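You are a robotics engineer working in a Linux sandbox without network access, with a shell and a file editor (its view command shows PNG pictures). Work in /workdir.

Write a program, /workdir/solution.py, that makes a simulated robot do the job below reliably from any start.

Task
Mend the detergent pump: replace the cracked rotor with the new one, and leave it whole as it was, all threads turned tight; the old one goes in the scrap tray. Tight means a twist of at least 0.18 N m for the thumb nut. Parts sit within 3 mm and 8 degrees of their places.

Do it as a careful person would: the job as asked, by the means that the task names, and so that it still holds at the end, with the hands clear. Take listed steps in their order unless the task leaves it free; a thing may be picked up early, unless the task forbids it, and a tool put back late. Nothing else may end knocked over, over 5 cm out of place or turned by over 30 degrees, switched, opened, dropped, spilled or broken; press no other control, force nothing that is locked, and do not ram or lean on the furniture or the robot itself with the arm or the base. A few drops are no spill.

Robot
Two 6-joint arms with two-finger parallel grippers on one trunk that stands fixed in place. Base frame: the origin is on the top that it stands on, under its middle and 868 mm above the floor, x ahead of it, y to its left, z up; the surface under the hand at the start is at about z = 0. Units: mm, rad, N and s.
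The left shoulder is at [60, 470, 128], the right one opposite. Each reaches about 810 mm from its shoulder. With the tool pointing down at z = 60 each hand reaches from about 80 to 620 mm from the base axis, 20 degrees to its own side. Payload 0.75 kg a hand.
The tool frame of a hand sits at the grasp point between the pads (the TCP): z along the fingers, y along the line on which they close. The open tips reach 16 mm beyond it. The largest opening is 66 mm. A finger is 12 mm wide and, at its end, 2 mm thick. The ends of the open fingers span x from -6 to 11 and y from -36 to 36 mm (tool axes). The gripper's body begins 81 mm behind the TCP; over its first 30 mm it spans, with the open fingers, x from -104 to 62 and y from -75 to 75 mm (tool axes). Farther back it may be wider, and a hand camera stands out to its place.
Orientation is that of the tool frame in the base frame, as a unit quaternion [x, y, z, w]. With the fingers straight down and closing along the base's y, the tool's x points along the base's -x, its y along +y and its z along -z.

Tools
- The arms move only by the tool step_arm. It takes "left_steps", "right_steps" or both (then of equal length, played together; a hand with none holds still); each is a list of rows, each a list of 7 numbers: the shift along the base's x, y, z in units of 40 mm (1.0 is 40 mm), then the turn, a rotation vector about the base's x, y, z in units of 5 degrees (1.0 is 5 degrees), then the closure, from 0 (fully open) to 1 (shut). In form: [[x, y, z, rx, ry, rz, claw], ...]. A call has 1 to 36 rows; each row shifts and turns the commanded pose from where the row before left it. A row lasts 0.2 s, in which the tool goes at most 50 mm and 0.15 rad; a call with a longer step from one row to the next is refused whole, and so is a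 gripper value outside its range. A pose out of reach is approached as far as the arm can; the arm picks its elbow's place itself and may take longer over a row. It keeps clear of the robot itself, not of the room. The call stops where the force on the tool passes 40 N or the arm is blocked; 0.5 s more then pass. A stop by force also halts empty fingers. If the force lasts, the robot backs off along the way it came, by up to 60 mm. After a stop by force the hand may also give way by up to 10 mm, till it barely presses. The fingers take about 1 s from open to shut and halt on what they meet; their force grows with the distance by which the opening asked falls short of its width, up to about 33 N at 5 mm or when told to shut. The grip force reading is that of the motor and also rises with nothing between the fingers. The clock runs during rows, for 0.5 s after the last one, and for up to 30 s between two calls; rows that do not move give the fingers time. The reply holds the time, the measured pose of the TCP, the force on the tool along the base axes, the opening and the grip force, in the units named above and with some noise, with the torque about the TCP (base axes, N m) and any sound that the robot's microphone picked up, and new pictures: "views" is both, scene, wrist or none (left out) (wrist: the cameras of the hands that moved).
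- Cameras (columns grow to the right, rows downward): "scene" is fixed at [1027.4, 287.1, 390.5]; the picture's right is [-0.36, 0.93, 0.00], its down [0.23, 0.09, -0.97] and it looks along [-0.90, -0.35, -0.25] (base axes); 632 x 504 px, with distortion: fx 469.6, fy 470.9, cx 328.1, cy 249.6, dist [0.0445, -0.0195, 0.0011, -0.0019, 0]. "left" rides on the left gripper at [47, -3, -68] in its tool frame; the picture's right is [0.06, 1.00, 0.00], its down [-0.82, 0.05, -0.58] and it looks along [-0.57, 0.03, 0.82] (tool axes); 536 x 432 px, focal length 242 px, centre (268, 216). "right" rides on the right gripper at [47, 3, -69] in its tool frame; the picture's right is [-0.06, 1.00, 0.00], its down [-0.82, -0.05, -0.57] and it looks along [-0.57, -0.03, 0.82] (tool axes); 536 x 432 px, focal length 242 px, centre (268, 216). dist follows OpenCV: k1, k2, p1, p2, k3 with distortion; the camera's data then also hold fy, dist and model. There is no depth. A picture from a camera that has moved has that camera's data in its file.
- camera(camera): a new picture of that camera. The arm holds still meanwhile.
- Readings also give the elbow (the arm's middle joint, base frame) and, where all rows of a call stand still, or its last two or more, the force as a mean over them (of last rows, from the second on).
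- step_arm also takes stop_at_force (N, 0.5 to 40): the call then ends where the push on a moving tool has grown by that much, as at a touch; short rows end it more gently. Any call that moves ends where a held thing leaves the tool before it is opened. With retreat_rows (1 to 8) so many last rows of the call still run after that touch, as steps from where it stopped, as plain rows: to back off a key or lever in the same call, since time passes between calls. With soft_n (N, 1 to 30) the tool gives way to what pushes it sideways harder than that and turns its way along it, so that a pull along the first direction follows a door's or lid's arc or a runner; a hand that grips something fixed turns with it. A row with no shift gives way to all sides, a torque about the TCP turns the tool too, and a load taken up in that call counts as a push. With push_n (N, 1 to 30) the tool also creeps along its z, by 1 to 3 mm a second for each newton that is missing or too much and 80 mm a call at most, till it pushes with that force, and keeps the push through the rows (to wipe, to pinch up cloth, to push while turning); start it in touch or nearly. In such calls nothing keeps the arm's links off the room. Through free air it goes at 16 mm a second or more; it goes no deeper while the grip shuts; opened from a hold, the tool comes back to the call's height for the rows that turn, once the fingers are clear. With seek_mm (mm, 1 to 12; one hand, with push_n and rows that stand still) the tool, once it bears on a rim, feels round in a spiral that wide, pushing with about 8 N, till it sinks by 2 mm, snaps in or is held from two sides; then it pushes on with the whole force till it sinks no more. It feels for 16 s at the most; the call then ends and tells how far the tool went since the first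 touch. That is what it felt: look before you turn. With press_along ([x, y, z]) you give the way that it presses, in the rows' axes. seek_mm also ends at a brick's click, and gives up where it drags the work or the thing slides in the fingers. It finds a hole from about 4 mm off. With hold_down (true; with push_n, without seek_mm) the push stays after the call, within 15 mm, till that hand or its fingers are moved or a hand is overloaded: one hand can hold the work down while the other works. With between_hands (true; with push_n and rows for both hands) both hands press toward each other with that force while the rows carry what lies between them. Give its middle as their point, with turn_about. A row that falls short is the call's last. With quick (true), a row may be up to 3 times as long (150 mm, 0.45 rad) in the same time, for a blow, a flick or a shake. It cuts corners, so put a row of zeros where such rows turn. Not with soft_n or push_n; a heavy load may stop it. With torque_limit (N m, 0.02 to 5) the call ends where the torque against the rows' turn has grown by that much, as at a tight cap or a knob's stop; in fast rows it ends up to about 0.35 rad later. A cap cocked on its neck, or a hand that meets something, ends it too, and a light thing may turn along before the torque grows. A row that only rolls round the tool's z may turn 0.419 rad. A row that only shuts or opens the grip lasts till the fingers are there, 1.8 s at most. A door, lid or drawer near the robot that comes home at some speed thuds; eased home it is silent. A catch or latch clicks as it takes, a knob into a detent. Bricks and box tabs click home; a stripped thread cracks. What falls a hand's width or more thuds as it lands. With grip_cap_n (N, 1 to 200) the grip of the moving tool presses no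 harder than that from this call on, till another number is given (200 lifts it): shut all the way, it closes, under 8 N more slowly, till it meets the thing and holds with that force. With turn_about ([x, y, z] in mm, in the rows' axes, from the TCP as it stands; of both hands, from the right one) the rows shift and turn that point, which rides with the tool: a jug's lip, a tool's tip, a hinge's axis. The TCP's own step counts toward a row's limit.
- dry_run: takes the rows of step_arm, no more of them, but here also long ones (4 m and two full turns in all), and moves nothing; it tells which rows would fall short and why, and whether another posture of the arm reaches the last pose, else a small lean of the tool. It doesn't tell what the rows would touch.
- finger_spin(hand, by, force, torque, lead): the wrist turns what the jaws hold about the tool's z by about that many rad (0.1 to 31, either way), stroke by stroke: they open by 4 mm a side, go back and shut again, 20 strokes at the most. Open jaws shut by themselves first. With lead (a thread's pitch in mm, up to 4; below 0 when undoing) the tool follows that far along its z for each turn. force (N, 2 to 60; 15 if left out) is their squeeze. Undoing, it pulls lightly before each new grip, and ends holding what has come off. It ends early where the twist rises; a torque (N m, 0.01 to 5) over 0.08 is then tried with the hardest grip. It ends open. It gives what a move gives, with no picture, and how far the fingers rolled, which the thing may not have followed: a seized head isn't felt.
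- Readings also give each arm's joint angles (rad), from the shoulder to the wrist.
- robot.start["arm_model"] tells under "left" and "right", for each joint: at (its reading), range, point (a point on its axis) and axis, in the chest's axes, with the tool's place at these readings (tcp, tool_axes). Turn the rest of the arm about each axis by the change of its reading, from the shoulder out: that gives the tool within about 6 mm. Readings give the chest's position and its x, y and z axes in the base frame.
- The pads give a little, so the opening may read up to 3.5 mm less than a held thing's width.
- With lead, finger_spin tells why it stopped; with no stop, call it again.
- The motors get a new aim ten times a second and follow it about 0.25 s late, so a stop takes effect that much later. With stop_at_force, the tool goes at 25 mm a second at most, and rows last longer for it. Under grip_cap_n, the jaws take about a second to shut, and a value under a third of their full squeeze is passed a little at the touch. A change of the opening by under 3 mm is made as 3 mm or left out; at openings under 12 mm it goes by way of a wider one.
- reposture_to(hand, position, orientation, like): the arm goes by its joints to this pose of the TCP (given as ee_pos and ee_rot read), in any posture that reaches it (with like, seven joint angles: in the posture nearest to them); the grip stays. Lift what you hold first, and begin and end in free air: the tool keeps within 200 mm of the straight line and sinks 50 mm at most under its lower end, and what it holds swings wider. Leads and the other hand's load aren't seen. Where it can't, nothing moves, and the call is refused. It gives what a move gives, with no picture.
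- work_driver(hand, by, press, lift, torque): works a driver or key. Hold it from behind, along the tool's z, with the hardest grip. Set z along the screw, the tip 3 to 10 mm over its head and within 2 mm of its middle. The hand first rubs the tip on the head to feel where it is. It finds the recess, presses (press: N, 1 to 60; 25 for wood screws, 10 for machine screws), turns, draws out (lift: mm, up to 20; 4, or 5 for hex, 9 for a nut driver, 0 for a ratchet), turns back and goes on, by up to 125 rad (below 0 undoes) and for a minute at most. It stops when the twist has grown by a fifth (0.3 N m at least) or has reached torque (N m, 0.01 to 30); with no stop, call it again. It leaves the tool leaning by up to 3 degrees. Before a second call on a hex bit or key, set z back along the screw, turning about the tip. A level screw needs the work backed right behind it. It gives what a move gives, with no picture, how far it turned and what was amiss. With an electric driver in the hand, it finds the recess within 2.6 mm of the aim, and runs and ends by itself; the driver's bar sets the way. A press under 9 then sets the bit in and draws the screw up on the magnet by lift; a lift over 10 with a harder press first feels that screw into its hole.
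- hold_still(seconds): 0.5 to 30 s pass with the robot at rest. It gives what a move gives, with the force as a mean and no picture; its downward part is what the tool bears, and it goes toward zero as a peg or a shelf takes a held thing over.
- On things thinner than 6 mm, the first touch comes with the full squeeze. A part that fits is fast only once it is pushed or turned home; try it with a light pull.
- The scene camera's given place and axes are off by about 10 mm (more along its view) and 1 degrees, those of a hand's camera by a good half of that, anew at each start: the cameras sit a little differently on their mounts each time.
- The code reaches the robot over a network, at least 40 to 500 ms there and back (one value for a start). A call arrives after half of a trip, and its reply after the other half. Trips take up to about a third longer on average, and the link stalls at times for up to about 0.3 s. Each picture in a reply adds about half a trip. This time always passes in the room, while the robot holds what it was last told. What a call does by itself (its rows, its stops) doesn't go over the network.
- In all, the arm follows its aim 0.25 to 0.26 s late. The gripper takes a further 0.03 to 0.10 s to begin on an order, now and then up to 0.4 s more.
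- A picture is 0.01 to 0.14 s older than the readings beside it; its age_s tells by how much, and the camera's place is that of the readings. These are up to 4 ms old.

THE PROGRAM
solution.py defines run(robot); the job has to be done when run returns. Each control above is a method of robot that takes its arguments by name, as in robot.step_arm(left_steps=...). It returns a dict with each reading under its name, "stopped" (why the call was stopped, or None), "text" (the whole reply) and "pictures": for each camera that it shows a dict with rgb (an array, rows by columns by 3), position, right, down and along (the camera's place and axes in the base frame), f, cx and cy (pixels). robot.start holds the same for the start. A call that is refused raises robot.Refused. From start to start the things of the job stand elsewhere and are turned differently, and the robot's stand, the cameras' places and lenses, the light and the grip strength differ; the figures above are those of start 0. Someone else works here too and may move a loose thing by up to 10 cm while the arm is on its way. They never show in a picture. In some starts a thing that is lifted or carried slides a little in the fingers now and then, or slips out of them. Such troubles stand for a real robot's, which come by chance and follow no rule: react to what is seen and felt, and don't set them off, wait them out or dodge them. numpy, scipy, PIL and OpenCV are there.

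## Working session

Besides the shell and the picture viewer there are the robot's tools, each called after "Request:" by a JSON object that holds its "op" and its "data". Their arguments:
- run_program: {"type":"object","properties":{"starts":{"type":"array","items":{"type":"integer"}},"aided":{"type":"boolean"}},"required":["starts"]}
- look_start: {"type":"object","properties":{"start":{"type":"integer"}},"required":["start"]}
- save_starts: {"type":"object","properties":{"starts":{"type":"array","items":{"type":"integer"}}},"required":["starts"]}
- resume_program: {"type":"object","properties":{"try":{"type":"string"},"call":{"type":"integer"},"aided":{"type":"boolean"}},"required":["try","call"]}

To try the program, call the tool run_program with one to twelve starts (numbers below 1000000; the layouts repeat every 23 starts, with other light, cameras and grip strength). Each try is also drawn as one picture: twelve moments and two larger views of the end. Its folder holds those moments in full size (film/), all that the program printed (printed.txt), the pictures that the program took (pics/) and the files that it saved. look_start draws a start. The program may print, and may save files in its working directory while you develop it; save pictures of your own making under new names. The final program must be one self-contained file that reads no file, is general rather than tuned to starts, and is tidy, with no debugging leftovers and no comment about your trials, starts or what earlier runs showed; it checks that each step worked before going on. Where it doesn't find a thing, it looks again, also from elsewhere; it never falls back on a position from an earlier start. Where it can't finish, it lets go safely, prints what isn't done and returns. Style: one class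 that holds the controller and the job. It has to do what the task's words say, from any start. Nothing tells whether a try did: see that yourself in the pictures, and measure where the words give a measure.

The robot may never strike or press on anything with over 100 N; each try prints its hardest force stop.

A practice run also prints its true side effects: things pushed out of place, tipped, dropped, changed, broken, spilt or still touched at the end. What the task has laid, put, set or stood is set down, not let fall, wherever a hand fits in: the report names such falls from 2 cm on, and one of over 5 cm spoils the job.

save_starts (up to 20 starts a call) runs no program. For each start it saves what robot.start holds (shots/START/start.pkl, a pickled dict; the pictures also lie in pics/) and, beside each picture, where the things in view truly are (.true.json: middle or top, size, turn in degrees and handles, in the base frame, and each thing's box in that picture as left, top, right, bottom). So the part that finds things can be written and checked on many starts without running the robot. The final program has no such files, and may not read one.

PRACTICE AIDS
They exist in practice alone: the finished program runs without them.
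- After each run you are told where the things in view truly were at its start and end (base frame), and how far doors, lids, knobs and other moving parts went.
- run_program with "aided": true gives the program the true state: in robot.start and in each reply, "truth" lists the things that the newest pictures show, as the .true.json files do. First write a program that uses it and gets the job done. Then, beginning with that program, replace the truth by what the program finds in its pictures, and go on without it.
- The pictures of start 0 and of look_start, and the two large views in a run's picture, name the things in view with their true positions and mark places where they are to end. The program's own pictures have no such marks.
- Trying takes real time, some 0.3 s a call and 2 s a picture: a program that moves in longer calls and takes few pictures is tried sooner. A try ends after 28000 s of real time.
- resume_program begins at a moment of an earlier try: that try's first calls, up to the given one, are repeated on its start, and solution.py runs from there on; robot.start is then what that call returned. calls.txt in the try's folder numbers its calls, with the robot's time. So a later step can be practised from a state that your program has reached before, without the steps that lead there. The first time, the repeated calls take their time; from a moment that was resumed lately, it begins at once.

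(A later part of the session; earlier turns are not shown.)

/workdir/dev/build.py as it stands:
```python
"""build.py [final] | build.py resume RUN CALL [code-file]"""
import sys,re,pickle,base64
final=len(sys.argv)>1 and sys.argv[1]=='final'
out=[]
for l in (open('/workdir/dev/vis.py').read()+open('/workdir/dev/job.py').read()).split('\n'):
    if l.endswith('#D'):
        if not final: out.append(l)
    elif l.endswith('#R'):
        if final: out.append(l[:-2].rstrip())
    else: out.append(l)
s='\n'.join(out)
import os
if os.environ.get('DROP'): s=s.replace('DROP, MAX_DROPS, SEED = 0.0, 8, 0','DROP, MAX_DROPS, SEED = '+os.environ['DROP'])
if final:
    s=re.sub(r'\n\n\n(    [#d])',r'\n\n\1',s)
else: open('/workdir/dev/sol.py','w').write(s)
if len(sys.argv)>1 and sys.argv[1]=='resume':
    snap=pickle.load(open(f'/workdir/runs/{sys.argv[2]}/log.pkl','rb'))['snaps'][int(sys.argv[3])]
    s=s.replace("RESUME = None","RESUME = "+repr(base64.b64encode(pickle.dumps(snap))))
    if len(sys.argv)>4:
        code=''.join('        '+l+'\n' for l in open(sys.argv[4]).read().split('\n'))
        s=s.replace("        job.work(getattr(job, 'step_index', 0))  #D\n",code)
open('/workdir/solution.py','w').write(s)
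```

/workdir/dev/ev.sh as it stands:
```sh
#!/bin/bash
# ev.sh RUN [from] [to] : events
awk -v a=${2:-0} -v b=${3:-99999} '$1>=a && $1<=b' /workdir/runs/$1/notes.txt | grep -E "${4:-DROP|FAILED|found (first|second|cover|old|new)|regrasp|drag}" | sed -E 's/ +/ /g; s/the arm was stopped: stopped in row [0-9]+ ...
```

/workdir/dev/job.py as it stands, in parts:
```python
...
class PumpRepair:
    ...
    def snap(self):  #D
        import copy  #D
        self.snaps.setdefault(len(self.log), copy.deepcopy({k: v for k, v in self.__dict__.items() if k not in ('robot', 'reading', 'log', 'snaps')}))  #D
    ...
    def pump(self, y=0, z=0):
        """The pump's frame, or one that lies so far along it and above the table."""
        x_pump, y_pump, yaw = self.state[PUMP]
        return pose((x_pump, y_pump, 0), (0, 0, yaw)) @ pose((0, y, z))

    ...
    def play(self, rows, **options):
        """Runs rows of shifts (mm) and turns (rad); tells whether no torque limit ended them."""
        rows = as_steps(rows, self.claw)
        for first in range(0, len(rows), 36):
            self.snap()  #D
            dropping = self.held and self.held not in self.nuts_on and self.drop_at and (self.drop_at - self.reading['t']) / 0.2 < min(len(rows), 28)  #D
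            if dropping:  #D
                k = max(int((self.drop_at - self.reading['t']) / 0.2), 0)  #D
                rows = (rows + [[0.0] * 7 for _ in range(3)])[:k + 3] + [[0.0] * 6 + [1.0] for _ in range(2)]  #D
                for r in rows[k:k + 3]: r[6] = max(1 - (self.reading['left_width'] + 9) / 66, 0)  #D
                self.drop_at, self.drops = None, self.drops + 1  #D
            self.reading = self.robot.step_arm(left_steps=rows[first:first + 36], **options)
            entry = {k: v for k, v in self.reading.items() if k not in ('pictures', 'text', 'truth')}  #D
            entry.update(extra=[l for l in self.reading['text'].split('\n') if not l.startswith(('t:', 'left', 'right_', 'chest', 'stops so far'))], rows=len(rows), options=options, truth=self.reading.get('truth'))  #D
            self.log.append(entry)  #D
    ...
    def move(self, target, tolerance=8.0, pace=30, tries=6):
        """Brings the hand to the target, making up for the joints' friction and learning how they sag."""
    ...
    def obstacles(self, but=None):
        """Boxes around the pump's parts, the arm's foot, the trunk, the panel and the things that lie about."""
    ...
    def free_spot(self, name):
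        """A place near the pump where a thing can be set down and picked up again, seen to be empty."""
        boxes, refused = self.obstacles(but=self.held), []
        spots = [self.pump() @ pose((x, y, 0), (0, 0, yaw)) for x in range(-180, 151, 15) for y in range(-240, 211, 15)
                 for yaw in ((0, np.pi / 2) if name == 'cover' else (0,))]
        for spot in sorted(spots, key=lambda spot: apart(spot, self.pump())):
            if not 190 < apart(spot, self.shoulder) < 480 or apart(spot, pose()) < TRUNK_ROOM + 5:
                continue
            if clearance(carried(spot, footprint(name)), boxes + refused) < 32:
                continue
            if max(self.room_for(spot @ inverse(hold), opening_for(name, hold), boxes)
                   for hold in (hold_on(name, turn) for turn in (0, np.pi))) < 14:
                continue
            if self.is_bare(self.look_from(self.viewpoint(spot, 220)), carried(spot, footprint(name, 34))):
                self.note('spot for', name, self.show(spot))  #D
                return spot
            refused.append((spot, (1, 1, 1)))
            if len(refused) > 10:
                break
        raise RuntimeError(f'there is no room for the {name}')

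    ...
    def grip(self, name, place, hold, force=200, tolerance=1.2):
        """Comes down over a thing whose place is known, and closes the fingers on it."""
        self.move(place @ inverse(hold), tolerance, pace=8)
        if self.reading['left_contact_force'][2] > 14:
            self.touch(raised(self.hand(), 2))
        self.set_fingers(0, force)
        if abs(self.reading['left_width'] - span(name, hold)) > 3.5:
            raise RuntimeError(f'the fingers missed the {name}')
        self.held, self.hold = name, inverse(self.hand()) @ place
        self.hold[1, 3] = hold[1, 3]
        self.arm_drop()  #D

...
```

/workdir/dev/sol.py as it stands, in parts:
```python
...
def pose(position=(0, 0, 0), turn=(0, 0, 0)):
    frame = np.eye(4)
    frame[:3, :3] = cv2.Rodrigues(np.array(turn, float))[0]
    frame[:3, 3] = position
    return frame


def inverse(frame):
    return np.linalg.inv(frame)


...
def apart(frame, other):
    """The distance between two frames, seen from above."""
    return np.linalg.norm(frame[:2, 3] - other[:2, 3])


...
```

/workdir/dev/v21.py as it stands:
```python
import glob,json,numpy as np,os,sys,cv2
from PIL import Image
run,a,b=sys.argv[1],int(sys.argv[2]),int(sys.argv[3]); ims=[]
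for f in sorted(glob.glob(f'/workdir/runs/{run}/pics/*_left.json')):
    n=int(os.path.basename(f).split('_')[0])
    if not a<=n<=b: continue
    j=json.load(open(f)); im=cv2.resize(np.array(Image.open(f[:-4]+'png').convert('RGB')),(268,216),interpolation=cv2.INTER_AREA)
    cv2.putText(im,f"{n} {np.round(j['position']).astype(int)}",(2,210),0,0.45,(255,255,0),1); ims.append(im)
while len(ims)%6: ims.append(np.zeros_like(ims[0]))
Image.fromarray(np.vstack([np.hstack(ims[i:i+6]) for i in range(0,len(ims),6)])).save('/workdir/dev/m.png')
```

View /workdir/dev/m.png

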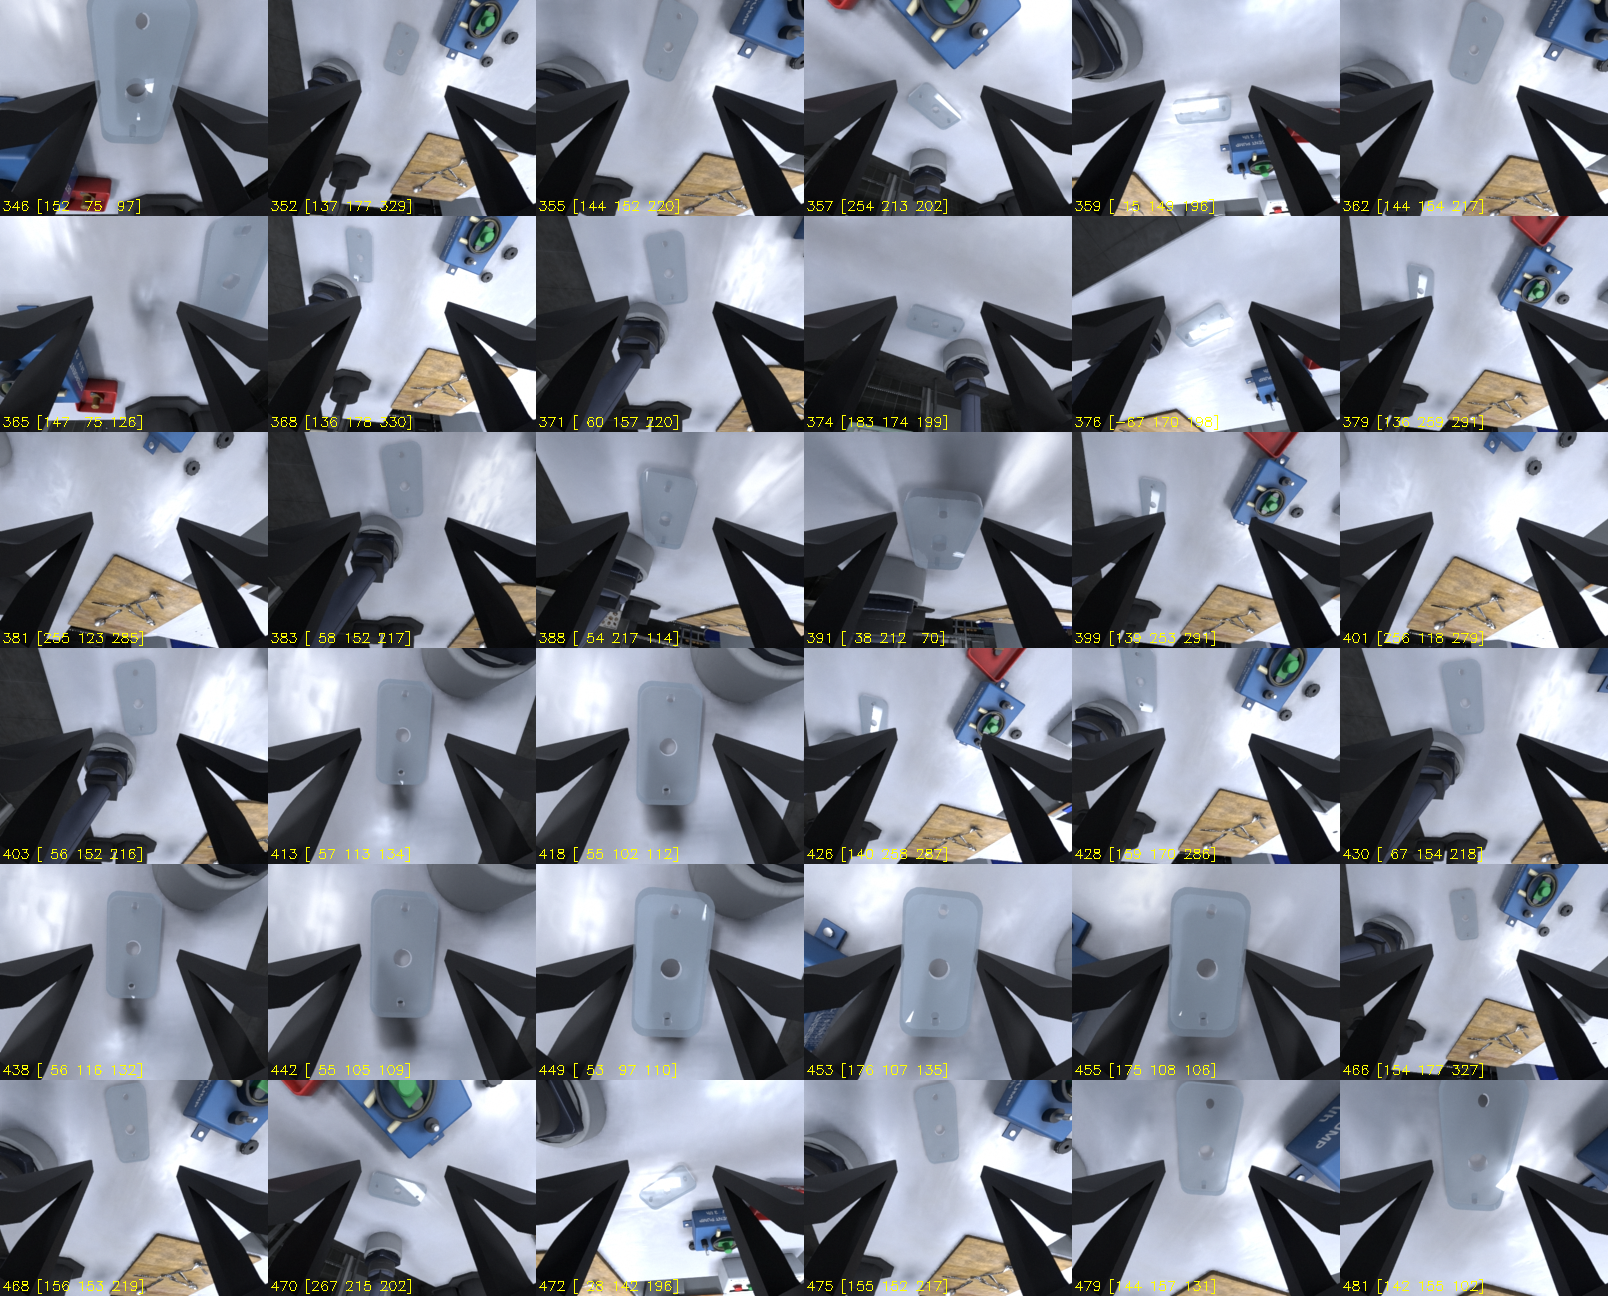

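```bash
cd /workdir && sed -n 383,400p runs/022_start104/calls.txt | tr '\n' ';'; echo; sed -n 411,426p runs/022_start104/calls.txt | tr '\n' ';'; ls runs/022_start104; cat runs/022_start104/pics/391_left.json; cat runs/022_start104/pics/388_left.json
```

```text
383 517.5 s step_arm;384 518.3 s step_arm;385 519.8 s step_arm;386 520.6 s step_arm;387 521.8 s step_arm;388 524.8 s step_arm;389 526.0 s step_arm;390 526.8 s step_arm;391 527.6 s step_arm;392 528.4 s step_arm;393 529.1 s step_arm;394 530.0 s step_arm;395 530.9 s step_arm;396 531.6 s step_arm;397 532.4 s step_arm;398 534.0 s step_arm;399 534.7 s step_arm;400 535.9 s step_arm;
411 549.8 s step_arm;412 550.8 s step_arm;413 551.8 s step_arm;414 552.5 s step_arm;415 553.8 s step_arm;416 555.2 s step_arm;417 558.0 s step_arm;418 558.8 s step_arm;419 559.5 s step_arm;420 560.3 s step_arm;421 561.9 s step_arm;422 562.6 s step_arm;423 565.1 s step_arm;424 565.8 s step_arm;425 569.1 s step_arm;426 569.9 s step_arm;calls.txt
film
film.png
pics
printed.txt
solution.py
{"position": [38.1, 211.8, 69.9], "right": [0.9873, 0.1583, 0.0017], "down": [0.0976, -0.6178, 0.7802], "along": [0.1247, -0.7702, -0.6254], "f": 241.6, "cx": 268.0, "cy": 216.0, "age_s": 0.098}{"position": [54.3, 217.3, 114.3], "right": [0.9721, 0.1976, -0.1263], "down": [0.2252, -0.6358, 0.7383], "along": [0.0655, -0.7461, -0.6625], "f": 241.6, "cx": 268.0, "cy": 216.0, "age_s": 0.093}
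```

```bash
cd /workdir && cat > solution.py <<'E'
def run(robot):
    r = robot.start
    print({k: v for k, v in r.items() if k.startswith('left') or k == 'stopped'})
    print([(t['name'], t.get('centre'), t.get('yaw'), t.get('tilt')) for t in r.get('truth') or [] if 'cover' in t['name']])
    robot.camera(camera='left')
    robot.camera(camera='scene')
E
```

```text
(no output)
```

Request:
{"op": "resume_program", "data": {"try": "022_start104", "call": 394, "aided": true}}

```text
start 104: the program ran to its end; ended at 530 s after 2 calls; force stops 1, the hardest at 50 N; side effects: none; picture: runs/024_start104/film.png
truly, at the start (base frame, mm): new rotor middle [274.0, 82.0, 14.0], turned 93.0 degrees; pump cover middle [270.0, 220.0, 69.0], turned -90.0 degrees; thumb nut middle [270.0, 262.0, 82.0], turned -90.0 degrees; thumb nut middle [270.0, 178.0, 82.0], turned -90.0 degrees; cracked rotor middle [270.0, 220.0, 64.0], turned -90.0 degrees; scrap tray top [219.0, 342.0, 4.0], turned -99.0 degrees; large wooden board middle [554.0, -413.0, 6.0], turned -90.0 degrees; fork middle [540.0, -271.0, 25.0], turned 68.0 degrees; fork middle [591.0, -252.0, 22.0], turned 144.0 degrees; scrap tray middle [219.0, 342.0, 13.0], turned -99.0 degrees; green wash button middle [509.0, 329.0, 68.0], slid to -0.0 (shut 0.0, open 4.0); red stop button middle [509.0, 287.0, 68.0], slid to -0.0 (shut 0.0, open 4.0); belt switch middle [509.0, 385.0, 73.0], turned to 0.0 degrees (shut 0.0, open 50.0); main switch middle [509.0, 446.0, 73.0], turned to 0.0 degrees (shut 0.0, open 90.0)
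truly, at the end (base frame, mm): new rotor middle [270.0, 220.0, 64.0], turned 90.0 degrees; pump cover middle [47.0, 105.0, 5.0], turned -80.0 degrees; cracked rotor middle [217.0, 342.0, 18.0], turned -68.0 degrees; scrap tray top [219.0, 342.0, 4.0], turned -99.0 degrees; large wooden board middle [554.0, -413.0, 6.0], turned -90.0 degrees; scrap tray middle [219.0, 342.0, 13.0], turned -99.0 degrees; fork middle [540.0, -271.0, 25.0], turned 68.0 degrees; fork middle [591.0, -252.0, 22.0], turned 144.0 degrees
truly, parts that move: green wash button slides from 0 (shut) to 4 (open) mm: -0 at the start, -0 to -0 on the way, -0 at the end; red stop button slides from 0 (shut) to 4 (open) mm: -0 at the start, -0 to -0 on the way, -0 at the end; belt switch turns from 0 (shut) to 50 (open) degrees: 0 at the start, 0 to 0 on the way, 0 at the end; main switch turns from 0 (shut) to 90 (open) degrees: 0 at the start, 0 to 0 on the way, 0 at the end
{'stopped': None, 'left_ee_pos': [55.1, 119.8, 28.6], 'left_ee_rot': [0.718, -0.661, 0.175, 0.129], 'left_contact_force': [0.0, 2.6, 0.2], 'left_ft_torque': [0.03, 0.01, -0.03], 'left_width': 66.0, 'left_finger_force': 0.2, 'left_joint angles': [1.651, 0.007, 0.0, 2.377, -0.342, 0.349, -2.683], 'left_elbow': [55.0, 408.0, 427.9], "left joints allow a turn about the tool's z of": [0.349, -5.76]}
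[('pump cover', [47.0, 105.0, 5.0], -80.0, 0)]
```

Request:
{"op": "resume_program", "data": {"try": "022_start104", "call": 393, "aided": true}}

```text
start 104: the program ran to its end; ended at 529 s after 2 calls; force stops 1, the hardest at 50 N; side effects: none; picture: runs/025_start104/film.png
truly, at the start (base frame, mm): new rotor middle [274.0, 82.0, 14.0], turned 93.0 degrees; pump cover middle [270.0, 220.0, 69.0], turned -90.0 degrees; thumb nut middle [270.0, 262.0, 82.0], turned -90.0 degrees; thumb nut middle [270.0, 178.0, 82.0], turned -90.0 degrees; cracked rotor middle [270.0, 220.0, 64.0], turned -90.0 degrees; scrap tray top [219.0, 342.0, 4.0], turned -99.0 degrees; large wooden board middle [554.0, -413.0, 6.0], turned -90.0 degrees; fork middle [540.0, -271.0, 25.0], turned 68.0 degrees; fork middle [591.0, -252.0, 22.0], turned 144.0 degrees; scrap tray middle [219.0, 342.0, 13.0], turned -99.0 degrees; green wash button middle [509.0, 329.0, 68.0], slid to -0.0 (shut 0.0, open 4.0); red stop button middle [509.0, 287.0, 68.0], slid to -0.0 (shut 0.0, open 4.0); belt switch middle [509.0, 385.0, 73.0], turned to 0.0 degrees (shut 0.0, open 50.0); main switch middle [509.0, 446.0, 73.0], turned to 0.0 degrees (shut 0.0, open 90.0)
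truly, at the end (base frame, mm): new rotor middle [270.0, 220.0, 64.0], turned 90.0 degrees; pump cover middle [47.0, 105.0, 5.0], turned -80.0 degrees; cracked rotor middle [217.0, 342.0, 18.0], turned -68.0 degrees; scrap tray top [219.0, 342.0, 4.0], turned -99.0 degrees; large wooden board middle [554.0, -413.0, 6.0], turned -90.0 degrees; scrap tray middle [219.0, 342.0, 13.0], turned -99.0 degrees; fork middle [540.0, -271.0, 25.0], turned 68.0 degrees; fork middle [591.0, -252.0, 22.0], turned 144.0 degrees
truly, parts that move: green wash button slides from 0 (shut) to 4 (open) mm: -0 at the start, -0 to -0 on the way, -0 at the end; red stop button slides from 0 (shut) to 4 (open) mm: -0 at the start, -0 to -0 on the way, -0 at the end; belt switch turns from 0 (shut) to 50 (open) degrees: 0 at the start, 0 to 0 on the way, 0 at the end; main switch turns from 0 (shut) to 90 (open) degrees: 0 at the start, 0 to 0 on the way, 0 at the end
{'stopped': None, 'left_ee_pos': [55.8, 129.5, 50.4], 'left_ee_rot': [0.721, -0.658, 0.17, 0.133], 'left_contact_force': [-0.3, 1.3, -0.8], 'left_ft_torque': [-0.04, 0.03, -0.03], 'left_width': 66.0, 'left_finger_force': 0.2, 'left_joint angles': [1.641, -0.08, 0.0, 2.382, -0.241, 0.428, -2.782], 'left_elbow': [58.0, 435.0, 431.9], "left joints allow a turn about the tool's z of": [0.175, -5.76]}
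[('pump cover', [47.0, 105.0, 5.0], -80.0, 0)]
```

```bash
cd /workdir && sed -n 352,383p runs/022_start104/calls.txt | sed 's/ step_arm//' | tr '\n' ';'; ls runs/022_start104/pics | grep json | sed -n 78,92p | tr '\n' ' '; tail -2 runs/022_start104/calls.txt
```

```text
352 479.5 s;353 480.5 s;354 482.5 s;355 484.4 s;356 485.2 s;357 487.2 s;358 488.0 s;359 490.1 s;360 490.9 s;361 492.1 s;362 495.1 s;363 496.2 s;364 497.0 s;365 497.8 s;366 498.6 s;367 499.4 s;368 500.2 s;369 500.9 s;370 501.8 s;371 502.6 s;372 503.4 s;373 504.2 s;374 505.0 s;375 506.5 s;376 508.4 s;377 509.8 s;378 513.0 s;379 513.7 s;380 514.5 s;381 515.3 s;382 516.1 s;383 517.5 s;381_left.json 383_left.json 388_left.json 391_left.json 399_left.json 401_left.json 403_left.json 413_left.json 418_left.json 426_left.json 428_left.json 430_left.json 438_left.json 442_left.json 449_left.json 683 910.0 s step_arm
684 911.5 s step_arm
```

Request:
{"op": "resume_program", "data": {"try": "022_start104", "call": 376, "aided": true}}

```text
start 104: the program ran to its end; ended at 509 s after 2 calls; force stops 1, the hardest at 50 N; side effects: none; picture: runs/026_start104/film.png
truly, at the start (base frame, mm): new rotor middle [274.0, 82.0, 14.0], turned 93.0 degrees; pump cover middle [270.0, 220.0, 69.0], turned -90.0 degrees; thumb nut middle [270.0, 262.0, 82.0], turned -90.0 degrees; thumb nut middle [270.0, 178.0, 82.0], turned -90.0 degrees; cracked rotor middle [270.0, 220.0, 64.0], turned -90.0 degrees; scrap tray top [219.0, 342.0, 4.0], turned -99.0 degrees; large wooden board middle [554.0, -413.0, 6.0], turned -90.0 degrees; fork middle [540.0, -271.0, 25.0], turned 68.0 degrees; fork middle [591.0, -252.0, 22.0], turned 144.0 degrees; scrap tray middle [219.0, 342.0, 13.0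], turned -99.0 degrees; green wash button middle [509.0, 329.0, 68.0], slid to -0.0 (shut 0.0, open 4.0); red stop button middle [509.0, 287.0, 68.0], slid to -0.0 (shut 0.0, open 4.0); belt switch middle [509.0, 385.0, 73.0], turned to 0.0 degrees (shut 0.0, open 50.0); main switch middle [509.0, 446.0, 73.0], turned to 0.0 degrees (shut 0.0, open 90.0)
truly, at the end (base frame, mm): pump cover middle [47.0, 105.0, 5.0], turned -80.0 degrees; thumb nut middle [361.0, 161.0, 8.0], turned 75.0 degrees; cracked rotor middle [217.0, 342.0, 18.0], turned -68.0 degrees; scrap tray top [219.0, 342.0, 4.0], turned -99.0 degrees; large wooden board middle [554.0, -413.0, 6.0], turned -90.0 degrees; fork middle [540.0, -271.0, 25.0], turned 68.0 degrees; scrap tray middle [219.0, 342.0, 13.0], turned -99.0 degrees; fork middle [591.0, -252.0, 22.0], turned 144.0 degrees
truly, parts that move: green wash button slides from 0 (shut) to 4 (open) mm: -0 at the start, -0 to -0 on the way, -0 at the end; red stop button slides from 0 (shut) to 4 (open) mm: -0 at the start, -0 to -0 on the way, -0 at the end; belt switch turns from 0 (shut) to 50 (open) degrees: 0 at the start, 0 to 0 on the way, 0 at the end; main switch turns from 0 (shut) to 90 (open) degrees: 0 at the start, 0 to 0 on the way, 0 at the end
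{'stopped': None, 'left_ee_pos': [61.8, 104.4, 126.9], 'left_ee_rot': [0.726, -0.65, 0.193, 0.116], 'left_contact_force': [-1.0, 0.9, -1.6], 'left_ft_torque': [-0.04, 0.03, 0.0], 'left_width': 66.0, 'left_finger_force': 0.2, 'left_joint angles': [1.655, -0.159, 0.0, 2.168, -0.25, 0.723, -2.796], 'left_elbow': [59.0, 459.0, 433.9], "left joints allow a turn about the tool's z of": [0.175, -5.76]}
[('pump cover', [47.0, 105.0, 5.0], -80.0, 0)]
```

```bash
cd /workdir && python3 - <<'E'
s=open('dev/job.py').read()
def rep(old,new):
    global s
    assert s.count(old)==1,(s.count(old),old)
    s=s.replace(old,new)
rep("self.move(place @ inverse(hold), tolerance, pace=8)","self.move(place @ inverse(hold), tolerance, pace=5)")
rep("""        boxes, refused = self.obstacles(but=self.held), []
""","""        def awkwardness(spot):
            cramped = max(0, 260 - min(apart(spot, pose()), apart(spot, self.shoulder)))
            return apart(spot, self.pump()) + cramped

        boxes, refused = self.obstacles(but=self.held), []
""")
rep("for spot in sorted(spots, key=lambda spot: apart(spot, self.pump())):","for spot in sorted(spots, key=awkwardness):")
rep("""        self.snap()  #D
        self.log.append(dict({k: v for k, v in self.log[-1].items() if k.startswith('left') or k in ('t', 'truth')}, extra=[], options={}, stopped=None, rows=0))  #D
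""","")
open('dev/job.py','w').write(s)
E
DROP="0.45, 5, 1" python3 dev/build.py; grep -n "^DROP" solution.py
```

```text
1643:DROP, MAX_DROPS, SEED = 0.45, 5, 1  #D
```

Request:
{"op": "run_program", "data": {"starts": [30,32,34,36,38,40,42,44], "aided": true}}

```text
start 30: the program ran to its end; ended at 1108 s after 779 calls; force stops 0; side effects: none; picture: runs/027_start30/film.png
truly, at the start (base frame, mm): new rotor middle [253.0, 294.0, 14.0], turned -74.0 degrees; pump cover middle [170.0, 270.0, 69.0], turned -90.0 degrees; thumb nut middle [170.0, 312.0, 82.0], turned -90.0 degrees; thumb nut middle [170.0, 228.0, 82.0], turned -90.0 degrees; cracked rotor middle [170.0, 270.0, 64.0], turned -90.0 degrees; scrap tray top [103.0, 146.0, 4.0], turned 171.0 degrees; large wooden board middle [454.0, -363.0, 6.0], turned -90.0 degrees; belt switch middle [409.0, 435.0, 73.0], turned to 0.0 degrees (shut 0.0, open 50.0); green wash button middle [409.0, 379.0, 68.0], slid to -0.0 (shut 0.0, open 4.0); main switch middle [409.0, 496.0, 73.0], turned to 0.0 degrees (shut 0.0, open 90.0); red stop button middle [409.0, 337.0, 68.0], slid to -0.0 (shut 0.0, open 4.0); fork middle [440.0, -221.0, 25.0], turned 68.0 degrees; fork middle [491.0, -202.0, 22.0], turned 144.0 degrees
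truly, at the end (base frame, mm): new rotor middle [170.0, 270.0, 64.0], turned -90.0 degrees; pump cover middle [170.0, 271.0, 69.0], turned -90.0 degrees; thumb nut middle [170.0, 312.0, 82.0], turned -80.0 degrees; thumb nut middle [170.0, 228.0, 82.0], turned 6.0 degrees; cracked rotor middle [103.0, 147.0, 18.0], turned -99.0 degrees; scrap tray top [103.0, 146.0, 4.0], turned 171.0 degrees; large wooden board middle [454.0, -363.0, 6.0], turned -90.0 degrees; scrap tray middle [103.0, 146.0, 13.0], turned 171.0 degrees; red stop button middle [409.0, 337.0, 68.0], slid to -0.0 (shut 0.0, open 4.0); green wash button middle [409.0, 379.0, 68.0], slid to -0.0 (shut 0.0, open 4.0); fork middle [440.0, -221.0, 25.0], turned 68.0 degrees; belt switch middle [409.0, 435.0, 73.0], turned to 0.0 degrees (shut 0.0, open 50.0); fork middle [491.0, -202.0, 22.0], turned 144.0 degrees; main switch middle [409.0, 496.0, 73.0], turned to 0.0 degrees (shut 0.0, open 90.0)
truly, parts that move: belt switch turns from 0 (shut) to 50 (open) degrees: 0 at the start, 0 to 0 on the way, 0 at the end; green wash button slides from 0 (shut) to 4 (open) mm: -0 at the start, -0 to -0 on the way, -0 at the end; main switch turns from 0 (shut) to 90 (open) degrees: 0 at the start, 0 to 0 on the way, 0 at the end; red stop button slides from 0 (shut) to 4 (open) mm: -0 at the start, -0 to -0 on the way, -0 at the end
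The first nut is tight at 0.36 N m.
The second nut is tight at 0.35 N m.
The pump is mended, and the cracked rotor lies in the tray.

start 32: the program ran to its end; ended at 1963 s after 1323 calls; force stops 1, the hardest at 50 N; side effects: none; picture: runs/027_start32/film.png
truly, at the start (base frame, mm): new rotor middle [181.0, 102.0, 14.0], turned -171.0 degrees; pump cover middle [270.0, 220.0, 69.0], turned -90.0 degrees; thumb nut middle [270.0, 262.0, 82.0], turned -90.0 degrees; thumb nut middle [270.0, 178.0, 82.0], turned -90.0 degrees; cracked rotor middle [270.0, 220.0, 64.0], turned -90.0 degrees; scrap tray top [359.0, 232.0, 4.0], turned 94.0 degrees; large wooden board middle [554.0, -413.0, 6.0], turned -90.0 degrees; main switch middle [509.0, 446.0, 73.0], turned to 0.0 degrees (shut 0.0, open 90.0); belt switch middle [509.0, 385.0, 73.0], turned to 0.0 degrees (shut 0.0, open 50.0); green wash button middle [509.0, 329.0, 68.0], slid to -0.0 (shut 0.0, open 4.0); red stop button middle [509.0, 287.0, 68.0], slid to -0.0 (shut 0.0, open 4.0); scrap tray middle [359.0, 232.0, 13.0], turned 94.0 degrees; fork middle [591.0, -252.0, 22.0], turned 144.0 degrees
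truly, at the end (base frame, mm): new rotor middle [270.0, 220.0, 64.0], turned -90.0 degrees; pump cover middle [270.0, 220.0, 69.0], turned -91.0 degrees; thumb nut middle [-11.0, -251.0, 13.0], turned -122.0 degrees; thumb nut middle [270.0, 178.0, 82.0], turned 77.0 degrees; cracked rotor middle [357.0, 231.0, 18.0], turned -87.0 degrees; scrap tray top [359.0, 232.0, 4.0], turned 94.0 degrees; large wooden board middle [554.0, -413.0, 6.0], turned -90.0 degrees; fork middle [591.0, -252.0, 22.0], turned 144.0 degrees
truly, parts that move: main switch turns from 0 (shut) to 90 (open) degrees: 0 at the start, 0 to 0 on the way, 0 at the end; belt switch turns from 0 (shut) to 50 (open) degrees: 0 at the start, 0 to 0 on the way, 0 at the end; green wash button slides from 0 (shut) to 4 (open) mm: -0 at the start, -0 to -0 on the way, -0 at the end; red stop button slides from 0 (shut) to 4 (open) mm: -0 at the start, -0 to -0 on the way, -0 at the end
271 fit_rotor: the new rotor has been moved
The first nut is tight at 0.40 N m.
589 fit_nut: the second nut has left the fingers
623 fit_nut: stopped in row 9 : the held thing left t
713 fit_nut: the second nut was not found
807 fit_nut: the second nut was not found
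944 fit_nut: the second nut was not found
1033 fit_nut: the second nut was not found
1101 fit_nut: the second nut was not found
1184 fit_nut: the second nut was not found
1307 fit_nut: the second nut was not found
Not done: step 10: the second nut was not found

start 34: the program ran to its end; ended at 1753 s after 1187 calls; force stops 3, the hardest at 48 N; side effects: none; picture: runs/027_start34/film.png
truly, at the start (base frame, mm): new rotor middle [488.0, 85.0, 14.0], turned 2.0 degrees; pump cover middle [320.0, 220.0, 69.0], turned -90.0 degrees; thumb nut middle [320.0, 262.0, 82.0], turned -90.0 degrees; thumb nut middle [320.0, 178.0, 82.0], turned -90.0 degrees; cracked rotor middle [320.0, 220.0, 64.0], turned -90.0 degrees; scrap tray top [381.0, 335.0, 4.0], turned -53.0 degrees; scrap tray middle [381.0, 335.0, 13.0], turned -53.0 degrees; main switch middle [559.0, 446.0, 73.0], turned to 0.0 degrees (shut 0.0, open 90.0); belt switch middle [559.0, 385.0, 73.0], turned to 0.0 degrees (shut 0.0, open 50.0); green wash button middle [559.0, 329.0, 68.0], slid to -0.0 (shut 0.0, open 4.0); large wooden board middle [604.0, -413.0, 6.0], turned -90.0 degrees; red stop button middle [559.0, 287.0, 68.0], slid to -0.0 (shut 0.0, open 4.0); fork middle [590.0, -271.0, 25.0], turned 68.0 degrees; fork middle [641.0, -252.0, 22.0], turned 144.0 degrees
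truly, at the end (base frame, mm): new rotor middle [320.0, 220.0, 64.0], turned -90.0 degrees; pump cover middle [320.0, 221.0, 69.0], turned -90.0 degrees; thumb nut middle [320.0, 262.0, 82.0], turned 112.0 degrees; thumb nut middle [320.0, 178.0, 82.0], turned 75.0 degrees; cracked rotor middle [363.0, 317.0, 13.0], turned -102.0 degrees; scrap tray top [376.0, 337.0, 4.0], turned -54.0 degrees; scrap tray middle [376.0, 337.0, 13.0], turned -54.0 degrees; large wooden board middle [604.0, -413.0, 6.0], turned -90.0 degrees; red stop button middle [559.0, 287.0, 68.0], slid to -0.0 (shut 0.0, open 4.0); green wash button middle [559.0, 329.0, 68.0], slid to -0.0 (shut 0.0, open 4.0); belt switch middle [559.0, 385.0, 73.0], turned to 0.0 degrees (shut 0.0, open 50.0); fork middle [590.0, -271.0, 25.0], turned 68.0 degrees; main switch middle [559.0, 446.0, 73.0], turned to 0.0 degrees (shut 0.0, open 90.0); fork middle [641.0, -252.0, 22.0], turned 144.0 degrees
truly, parts that move: main switch turns from 0 (shut) to 90 (open) degrees: 0 at the start, 0 to 0 on the way, 0 at the end; belt switch turns from 0 (shut) to 50 (open) degrees: 0 at the start, 0 to 0 on the way, 0 at the end; green wash button slides from 0 (shut) to 4 (open) mm: -0 at the start, -0 to -0 on the way, -0 at the end; red stop button slides from 0 (shut) to 4 (open) mm: -0 at the start, -0 to -0 on the way, -0 at the end
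18 survey: the pump was not found
36 survey: the pump was not found
54 survey: the pump was not found
72 survey: the pump was not found
90 survey: the pump was not found
108 survey: the pump was not found
126 survey: the pump was not found
144 survey: the pump was not found
162 survey: the pump was not found
180 survey: the pump was not found
473 scrap_rotor: the old rotor has been moved
497 scrap_rotor: the hand did not get to its place
509 scrap_rotor: the hand did not get to its place
600 fit_rotor: stopped in row 6 : the force on the tool
617 fit_rotor: the hand did not get to its place
639 fit_rotor: stopped in row 6 : the force on the tool
665 fit_rotor: stopped in row 6 : the force on the tool
685 fit_rotor: the hand did not get to its place
705 fit_rotor: the hand did not get to its place
719 fit_rotor: the hand did not get to its place
734 fit_rotor: the new rotor lay too close to something
760 fit_rotor: the hand did not get to its place
The first nut is tight at 0.35 N m.
The second nut is tight at 0.39 N m.
The pump is mended, and the cracked rotor lies in the tray.

start 36: the program ran to its end; ended at 849 s after 599 calls; force stops 0; side effects: none; picture: runs/027_start36/film.png
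truly, at the start (base frame, mm): new rotor middle [330.0, 114.0, 14.0], turned 147.0 degrees; pump cover middle [270.0, 270.0, 69.0], turned -90.0 degrees; thumb nut middle [270.0, 312.0, 82.0], turned -90.0 degrees; thumb nut middle [270.0, 228.0, 82.0], turned -90.0 degrees; cracked rotor middle [270.0, 270.0, 64.0], turned -90.0 degrees; scrap tray top [213.0, 143.0, 4.0], turned -98.0 degrees; large wooden board middle [554.0, -363.0, 6.0], turned -90.0 degrees; red stop button middle [509.0, 337.0, 68.0], slid to -0.0 (shut 0.0, open 4.0); green wash button middle [509.0, 379.0, 68.0], slid to -0.0 (shut 0.0, open 4.0); belt switch middle [509.0, 435.0, 73.0], turned to 0.0 degrees (shut 0.0, open 50.0); fork middle [540.0, -221.0, 25.0], turned 68.0 degrees; main switch middle [509.0, 496.0, 73.0], turned to 0.0 degrees (shut 0.0, open 90.0); fork middle [591.0, -202.0, 22.0], turned 144.0 degrees; scrap tray middle [213.0, 143.0, 13.0], turned -98.0 degrees
truly, at the end (base frame, mm): new rotor middle [270.0, 270.0, 64.0], turned 90.0 degrees; pump cover middle [270.0, 270.0, 69.0], turned -90.0 degrees; thumb nut middle [270.0, 312.0, 82.0], turned -86.0 degrees; thumb nut middle [270.0, 228.0, 82.0], turned -108.0 degrees; cracked rotor middle [215.0, 146.0, 18.0], turned -99.0 degrees; scrap tray top [213.0, 143.0, 4.0], turned -98.0 degrees; scrap tray middle [213.0, 143.0, 13.0], turned -98.0 degrees; large wooden board middle [554.0, -363.0, 6.0], turned -90.0 degrees; red stop button middle [509.0, 337.0, 68.0], slid to -0.0 (shut 0.0, open 4.0); green wash button middle [509.0, 379.0, 68.0], slid to -0.0 (shut 0.0, open 4.0); belt switch middle [509.0, 435.0, 73.0], turned to 0.0 degrees (shut 0.0, open 50.0); fork middle [540.0, -221.0, 25.0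], turned 68.0 degrees; main switch middle [509.0, 496.0, 73.0], turned to 0.0 degrees (shut 0.0, open 90.0); fork middle [591.0, -202.0, 22.0], turned 144.0 degrees
truly, parts that move: red stop button slides from 0 (shut) to 4 (open) mm: -0 at the start, -0 to -0 on the way, -0 at the end; green wash button slides from 0 (shut) to 4 (open) mm: -0 at the start, -0 to -0 on the way, -0 at the end; belt switch turns from 0 (shut) to 50 (open) degrees: 0 at the start, 0 to 0 on the way, 0 at the end; main switch turns from 0 (shut) to 90 (open) degrees: 0 at the start, 0 to 0 on the way, 0 at the end
The first nut is tight at 0.38 N m.
The second nut is tight at 0.35 N m.
The pump is mended, and the cracked rotor lies in the tray.

start 38: the program ran to its end; ended at 1462 s after 1042 calls; force stops 0; side effects: none; picture: runs/027_start38/film.png
truly, at the start (base frame, mm): new rotor middle [278.0, 73.0, 14.0], turned -179.0 degrees; pump cover middle [270.0, 220.0, 69.0], turned -90.0 degrees; thumb nut middle [270.0, 262.0, 82.0], turned -90.0 degrees; thumb nut middle [270.0, 178.0, 82.0], turned -90.0 degrees; cracked rotor middle [270.0, 220.0, 64.0], turned -90.0 degrees; scrap tray top [260.0, 390.0, 4.0], turned -90.0 degrees; large wooden board middle [554.0, -413.0, 6.0], turned -90.0 degrees; belt switch middle [509.0, 385.0, 73.0], turned to 0.0 degrees (shut 0.0, open 50.0); main switch middle [509.0, 446.0, 73.0], turned to 0.0 degrees (shut 0.0, open 90.0); green wash button middle [509.0, 329.0, 68.0], slid to -0.0 (shut 0.0, open 4.0); scrap tray middle [260.0, 390.0, 13.0], turned -90.0 degrees; red stop button middle [509.0, 287.0, 68.0], slid to -0.0 (shut 0.0, open 4.0); fork middle [540.0, -271.0, 25.0], turned 68.0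 degrees; fork middle [591.0, -252.0, 22.0], turned 144.0 degrees
truly, at the end (base frame, mm): new rotor middle [270.0, 220.0, 64.0], turned 90.0 degrees; pump cover middle [270.0, 219.0, 69.0], turned -90.0 degrees; thumb nut middle [270.0, 262.0, 82.0], turned -131.0 degrees; thumb nut middle [270.0, 178.0, 82.0], turned 9.0 degrees; cracked rotor middle [260.0, 389.0, 18.0], turned 180.0 degrees; large wooden board middle [554.0, -413.0, 6.0], turned -90.0 degrees; scrap tray middle [260.0, 390.0, 13.0], turned -90.0 degrees; red stop button middle [509.0, 287.0, 68.0], slid to -0.0 (shut 0.0, open 4.0); green wash button middle [509.0, 329.0, 68.0], slid to -0.0 (shut 0.0, open 4.0); fork middle [540.0, -271.0, 25.0], turned 68.0 degrees; belt switch middle [509.0, 385.0, 73.0], turned to 0.0 degrees (shut 0.0, open 50.0); fork middle [591.0, -252.0, 22.0], turned 144.0 degrees; main switch middle [509.0, 446.0, 73.0], turned to 0.0 degrees (shut 0.0, open 90.0)
truly, parts that move: belt switch turns from 0 (shut) to 50 (open) degrees: 0 at the start, 0 to 0 on the way, 0 at the end; main switch turns from 0 (shut) to 90 (open) degrees: 0 at the start, 0 to 0 on the way, 0 at the end; green wash button slides from 0 (shut) to 4 (open) mm: -0 at the start, -0 to -0 on the way, -0 at the end; red stop button slides from 0 (shut) to 4 (open) mm: -0 at the start, -0 to -0 on the way, -0 at the end
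110 remove_nut: the first nut has left the fingers
199 remove_nut: stopped in row 4 : the held thing left t
224 remove_nut: the second nut has been moved
The first nut is tight at 0.36 N m.
740 fit_nut: stopped in row 1 : the held thing left t
The second nut is tight at 0.36 N m.
The pump is mended, and the cracked rotor lies in the tray.

start 40: the program ran to its end; ended at 1006 s after 761 calls; force stops 0; side effects: none; picture: runs/027_start40/film.png
truly, at the start (base frame, mm): new rotor middle [341.0, 105.0, 14.0], turned 167.0 degrees; pump cover middle [220.0, 220.0, 69.0], turned -90.0 degrees; thumb nut middle [220.0, 262.0, 82.0], turned -90.0 degrees; thumb nut middle [220.0, 178.0, 82.0], turned -90.0 degrees; cracked rotor middle [220.0, 220.0, 64.0], turned -90.0 degrees; scrap tray top [134.0, 275.0, 4.0], turned 87.0 degrees; large wooden board middle [504.0, -413.0, 6.0], turned -90.0 degrees; belt switch middle [459.0, 385.0, 73.0], turned to 0.0 degrees (shut 0.0, open 50.0); green wash button middle [459.0, 329.0, 68.0], slid to -0.0 (shut 0.0, open 4.0); main switch middle [459.0, 446.0, 73.0], turned to 0.0 degrees (shut 0.0, open 90.0); red stop button middle [459.0, 287.0, 68.0], slid to -0.0 (shut 0.0, open 4.0); fork middle [490.0, -271.0, 25.0], turned 68.0 degrees; fork middle [541.0, -252.0, 22.0], turned 144.0 degrees; scrap tray middle [134.0, 275.0, 13.0], turned 87.0 degrees
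truly, at the end (base frame, mm): new rotor middle [220.0, 220.0, 64.0], turned 89.0 degrees; pump cover middle [219.0, 220.0, 69.0], turned -90.0 degrees; thumb nut middle [220.0, 262.0, 82.0], turned 1.0 degrees; thumb nut middle [220.0, 178.0, 82.0], turned -31.0 degrees; cracked rotor middle [133.0, 272.0, 18.0], turned -92.0 degrees; scrap tray top [134.0, 275.0, 4.0], turned 87.0 degrees; scrap tray middle [134.0, 275.0, 13.0], turned 87.0 degrees; large wooden board middle [504.0, -413.0, 6.0], turned -90.0 degrees; red stop button middle [459.0, 287.0, 68.0], slid to -0.0 (shut 0.0, open 4.0); fork middle [490.0, -271.0, 25.0], turned 68.0 degrees; green wash button middle [459.0, 329.0, 68.0], slid to -0.0 (shut 0.0, open 4.0); fork middle [541.0, -252.0, 22.0], turned 144.0 degrees; belt switch middle [459.0, 385.0, 73.0], turned to 0.0 degrees (shut 0.0, open 50.0); main switch middle [459.0, 446.0, 73.0], turned to 0.0 degrees (shut 0.0, open 90.0)
truly, parts that move: belt switch turns from 0 (shut) to 50 (open) degrees: 0 at the start, 0 to 0 on the way, 0 at the end; green wash button slides from 0 (shut) to 4 (open) mm: -0 at the start, -0 to -0 on the way, -0 at the end; main switch turns from 0 (shut) to 90 (open) degrees: 0 at the start, 0 to 0 on the way, 0 at the end; red stop button slides from 0 (shut) to 4 (open) mm: -0 at the start, -0 to -0 on the way, -0 at the end
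The first nut is tight at 0.37 N m.
650 fit_nut: stopped in row 2 : the held thing left t
The second nut is tight at 0.36 N m.
The pump is mended, and the cracked rotor lies in the tray.

start 42: the program ran to its end; ended at 739 s after 558 calls; force stops 0; side effects: none; picture: runs/027_start42/film.png
truly, at the start (base frame, mm): new rotor middle [226.0, -49.0, 14.0], turned 112.0 degrees; pump cover middle [270.0, 220.0, 69.0], turned -90.0 degrees; thumb nut middle [270.0, 262.0, 82.0], turned -90.0 degrees; thumb nut middle [270.0, 178.0, 82.0], turned -90.0 degrees; cracked rotor middle [270.0, 220.0, 64.0], turned -90.0 degrees; scrap tray top [217.0, 340.0, 4.0], turned 4.0 degrees; large wooden board middle [554.0, -413.0, 6.0], turned -90.0 degrees; fork middle [540.0, -271.0, 25.0], turned 68.0 degrees; fork middle [591.0, -252.0, 22.0], turned 144.0 degrees; belt switch middle [509.0, 385.0, 73.0], turned to 0.0 degrees (shut 0.0, open 50.0); scrap tray middle [217.0, 340.0, 13.0], turned 4.0 degrees; main switch middle [509.0, 446.0, 73.0], turned to 0.0 degrees (shut 0.0, open 90.0); green wash button middle [509.0, 329.0, 68.0], slid to -0.0 (shut 0.0, open 4.0); red stop button middle [509.0, 287.0, 68.0], slid to -0.0 (shut 0.0, open 4.0)
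truly, at the end (base frame, mm): new rotor middle [270.0, 220.0, 64.0], turned 90.0 degrees; pump cover middle [270.0, 221.0, 69.0], turned -90.0 degrees; thumb nut middle [270.0, 262.0, 82.0], turned 180.0 degrees; thumb nut middle [270.0, 178.0, 82.0], turned -61.0 degrees; cracked rotor middle [218.0, 341.0, 18.0], turned -86.0 degrees; scrap tray top [217.0, 340.0, 4.0], turned 4.0 degrees; scrap tray middle [217.0, 340.0, 13.0], turned 4.0 degrees; large wooden board middle [554.0, -413.0, 6.0], turned -90.0 degrees; red stop button middle [509.0, 287.0, 68.0], slid to -0.0 (shut 0.0, open 4.0); green wash button middle [509.0, 329.0, 68.0], slid to -0.0 (shut 0.0, open 4.0); fork middle [540.0, -271.0, 25.0], turned 68.0 degrees; belt switch middle [509.0, 385.0, 73.0], turned to 0.0 degrees (shut 0.0, open 50.0); fork middle [591.0, -252.0, 22.0], turned 144.0 degrees
truly, parts that move: belt switch turns from 0 (shut) to 50 (open) degrees: 0 at the start, 0 to 0 on the way, 0 at the end; main switch turns from 0 (shut) to 90 (open) degrees: 0 at the start, 0 to 0 on the way, 0 at the end; green wash button slides from 0 (shut) to 4 (open) mm: -0 at the start, -0 to -0 on the way, -0 at the end; red stop button slides from 0 (shut) to 4 (open) mm: -0 at the start, -0 to -0 on the way, -0 at the end
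The first nut is tight at 0.38 N m.
The second nut is tight at 0.36 N m.
The pump is mended, and the cracked rotor lies in the tray.

start 44: the program ran to its end; ended at 1169 s after 675 calls; force stops 0; side effects: none; picture: runs/027_start44/film.png
truly, at the start (base frame, mm): new rotor middle [382.0, 30.0, 14.0], turned 37.0 degrees; pump cover middle [270.0, 220.0, 69.0], turned -90.0 degrees; thumb nut middle [270.0, 262.0, 82.0], turned -90.0 degrees; thumb nut middle [270.0, 178.0, 82.0], turned -90.0 degrees; cracked rotor middle [270.0, 220.0, 64.0], turned -90.0 degrees; scrap tray top [280.0, 352.0, 4.0], turned -15.0 degrees; large wooden board middle [554.0, -413.0, 6.0], turned -90.0 degrees; scrap tray middle [280.0, 352.0, 13.0], turned -15.0 degrees; belt switch middle [509.0, 385.0, 73.0], turned to 0.0 degrees (shut 0.0, open 50.0); main switch middle [509.0, 446.0, 73.0], turned to 0.0 degrees (shut 0.0, open 90.0); green wash button middle [509.0, 329.0, 68.0], slid to -0.0 (shut 0.0, open 4.0); fork middle [540.0, -271.0, 25.0], turned 68.0 degrees; red stop button middle [509.0, 287.0, 68.0], slid to -0.0 (shut 0.0, open 4.0); fork middle [591.0, -252.0, 22.0], turned 144.0 degrees
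truly, at the end (base frame, mm): new rotor middle [270.0, 220.0, 64.0], turned 90.0 degrees; pump cover middle [270.0, 220.0, 69.0], turned -91.0 degrees; thumb nut middle [270.0, 262.0, 82.0], turned 31.0 degrees; thumb nut middle [270.0, 178.0, 82.0], turned 80.0 degrees; cracked rotor middle [281.0, 351.0, 18.0], turned -76.0 degrees; scrap tray top [280.0, 352.0, 4.0], turned -15.0 degrees; scrap tray middle [280.0, 352.0, 13.0], turned -15.0 degrees; large wooden board middle [554.0, -413.0, 6.0], turned -90.0 degrees; red stop button middle [509.0, 287.0, 68.0], slid to -0.0 (shut 0.0, open 4.0); green wash button middle [509.0, 329.0, 68.0], slid to -0.0 (shut 0.0, open 4.0); fork middle [540.0, -271.0, 25.0], turned 68.0 degrees; belt switch middle [509.0, 385.0, 73.0], turned to 0.0 degrees (shut 0.0, open 50.0); fork middle [591.0, -252.0, 22.0], turned 144.0 degrees; main switch middle [509.0, 446.0, 73.0], turned to 0.0 degrees (shut 0.0, open 90.0)
truly, parts that move: belt switch turns from 0 (shut) to 50 (open) degrees: 0 at the start, 0 to 0 on the way, 0 at the end; main switch turns from 0 (shut) to 90 (open) degrees: 0 at the start, 0 to 0 on the way, 0 at the end; green wash button slides from 0 (shut) to 4 (open) mm: -0 at the start, -0 to -0 on the way, -0 at the end; red stop button slides from 0 (shut) to 4 (open) mm: -0 at the start, -0 to -0 on the way, -0 at the end
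396 fit_cover: stopped in row 7 : the held thing left t
The first nut is tight at 0.36 N m.
The second nut is tight at 0.37 N m.
The pump is mended, and the cracked rotor lies in the tray.
```

```bash
cd /workdir && W=220 dev/ev.sh 027_start34 0 20 "camera|spot|FAILED" | head -14; W=220 dev/ev.sh 027_start34 180 215 "camera|spot|FAILED|surveyed" | head; python3 dev/v21.py 027_start34 0 24
```

```text
2 camera [ 2.1 -3.8 -3.4] [ 0.1 -0.1 0.2] 0.9
2 spot []
4 camera [ 2.1 -3.9 -3.4] [ 0.0 -0.0 0.2] 0.9
4 spot []
6 camera [ 1.9 -4.2 -3.5] [0.0 0.0 0.0] 0.6
8 camera [ 2.3 -3.9 -3.6] [ 0.0 -0.1 0.2] 0.8
8 spot []
10 camera [ 2.1 -4.1 -3.2] [ 0.0 -0.0 0.0] 0.5
12 camera [ 2.0 -4.0 -3.5] [ 0. -0.0 0.2] 0.9
12 spot []
14 camera [ 1.8 -4.0 -3.5 ] [0.0 0.0 0.1] 0.8
14 spot []
16 camera [-0.5 -1.6 0.9 ] [ 0.0 -0.0 0. ] 0.5
18 camera [-2.3 -5.9 6.1] [0.0 0.0 0.5 ] 0.3
180 camera [ 3.0 -3.6 -5.4] [ 0.1 -0.0 -0.0] 0.3
180 FAILED survey the pump was not found
182 camera [ 2.1 -3.8 -3.5 ] [ 0.1 -0.0 0.2] 0.9
182 spot [(27, 0.1), (33, 0.2), (39, 0.2), (41, 0.2), (44, 0.2), (129, 0.7), (128, 0.7), (132, 0.7), (42, 0.2), (36, 0.2), (40, 0.2), (27, 0.1)]
184 camera [ 1.9 -4.0 -3.5] [0. 0.0 0.2] 1.
184 spot [(30, 0.0), (52, 0.1), (51, 0.1), (55, 0.1), (54, 0.1), (281, 0.9), (281, 0.9), (52, 0.1), (52, 0.1), (64, 0.2), (50, 0.1), (33, 0.1)]
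194 surveyed 5 [323.0 223.1] 0.6 mount [ 2.3 -3.4 -3.3] [ 0.3 -0.2 0.3] const [-0. 0. 2.0] [-1.9 0.2 3.5 ]
212 spot for first nut [-105. -0. 0. -0. 0. 0.]
```

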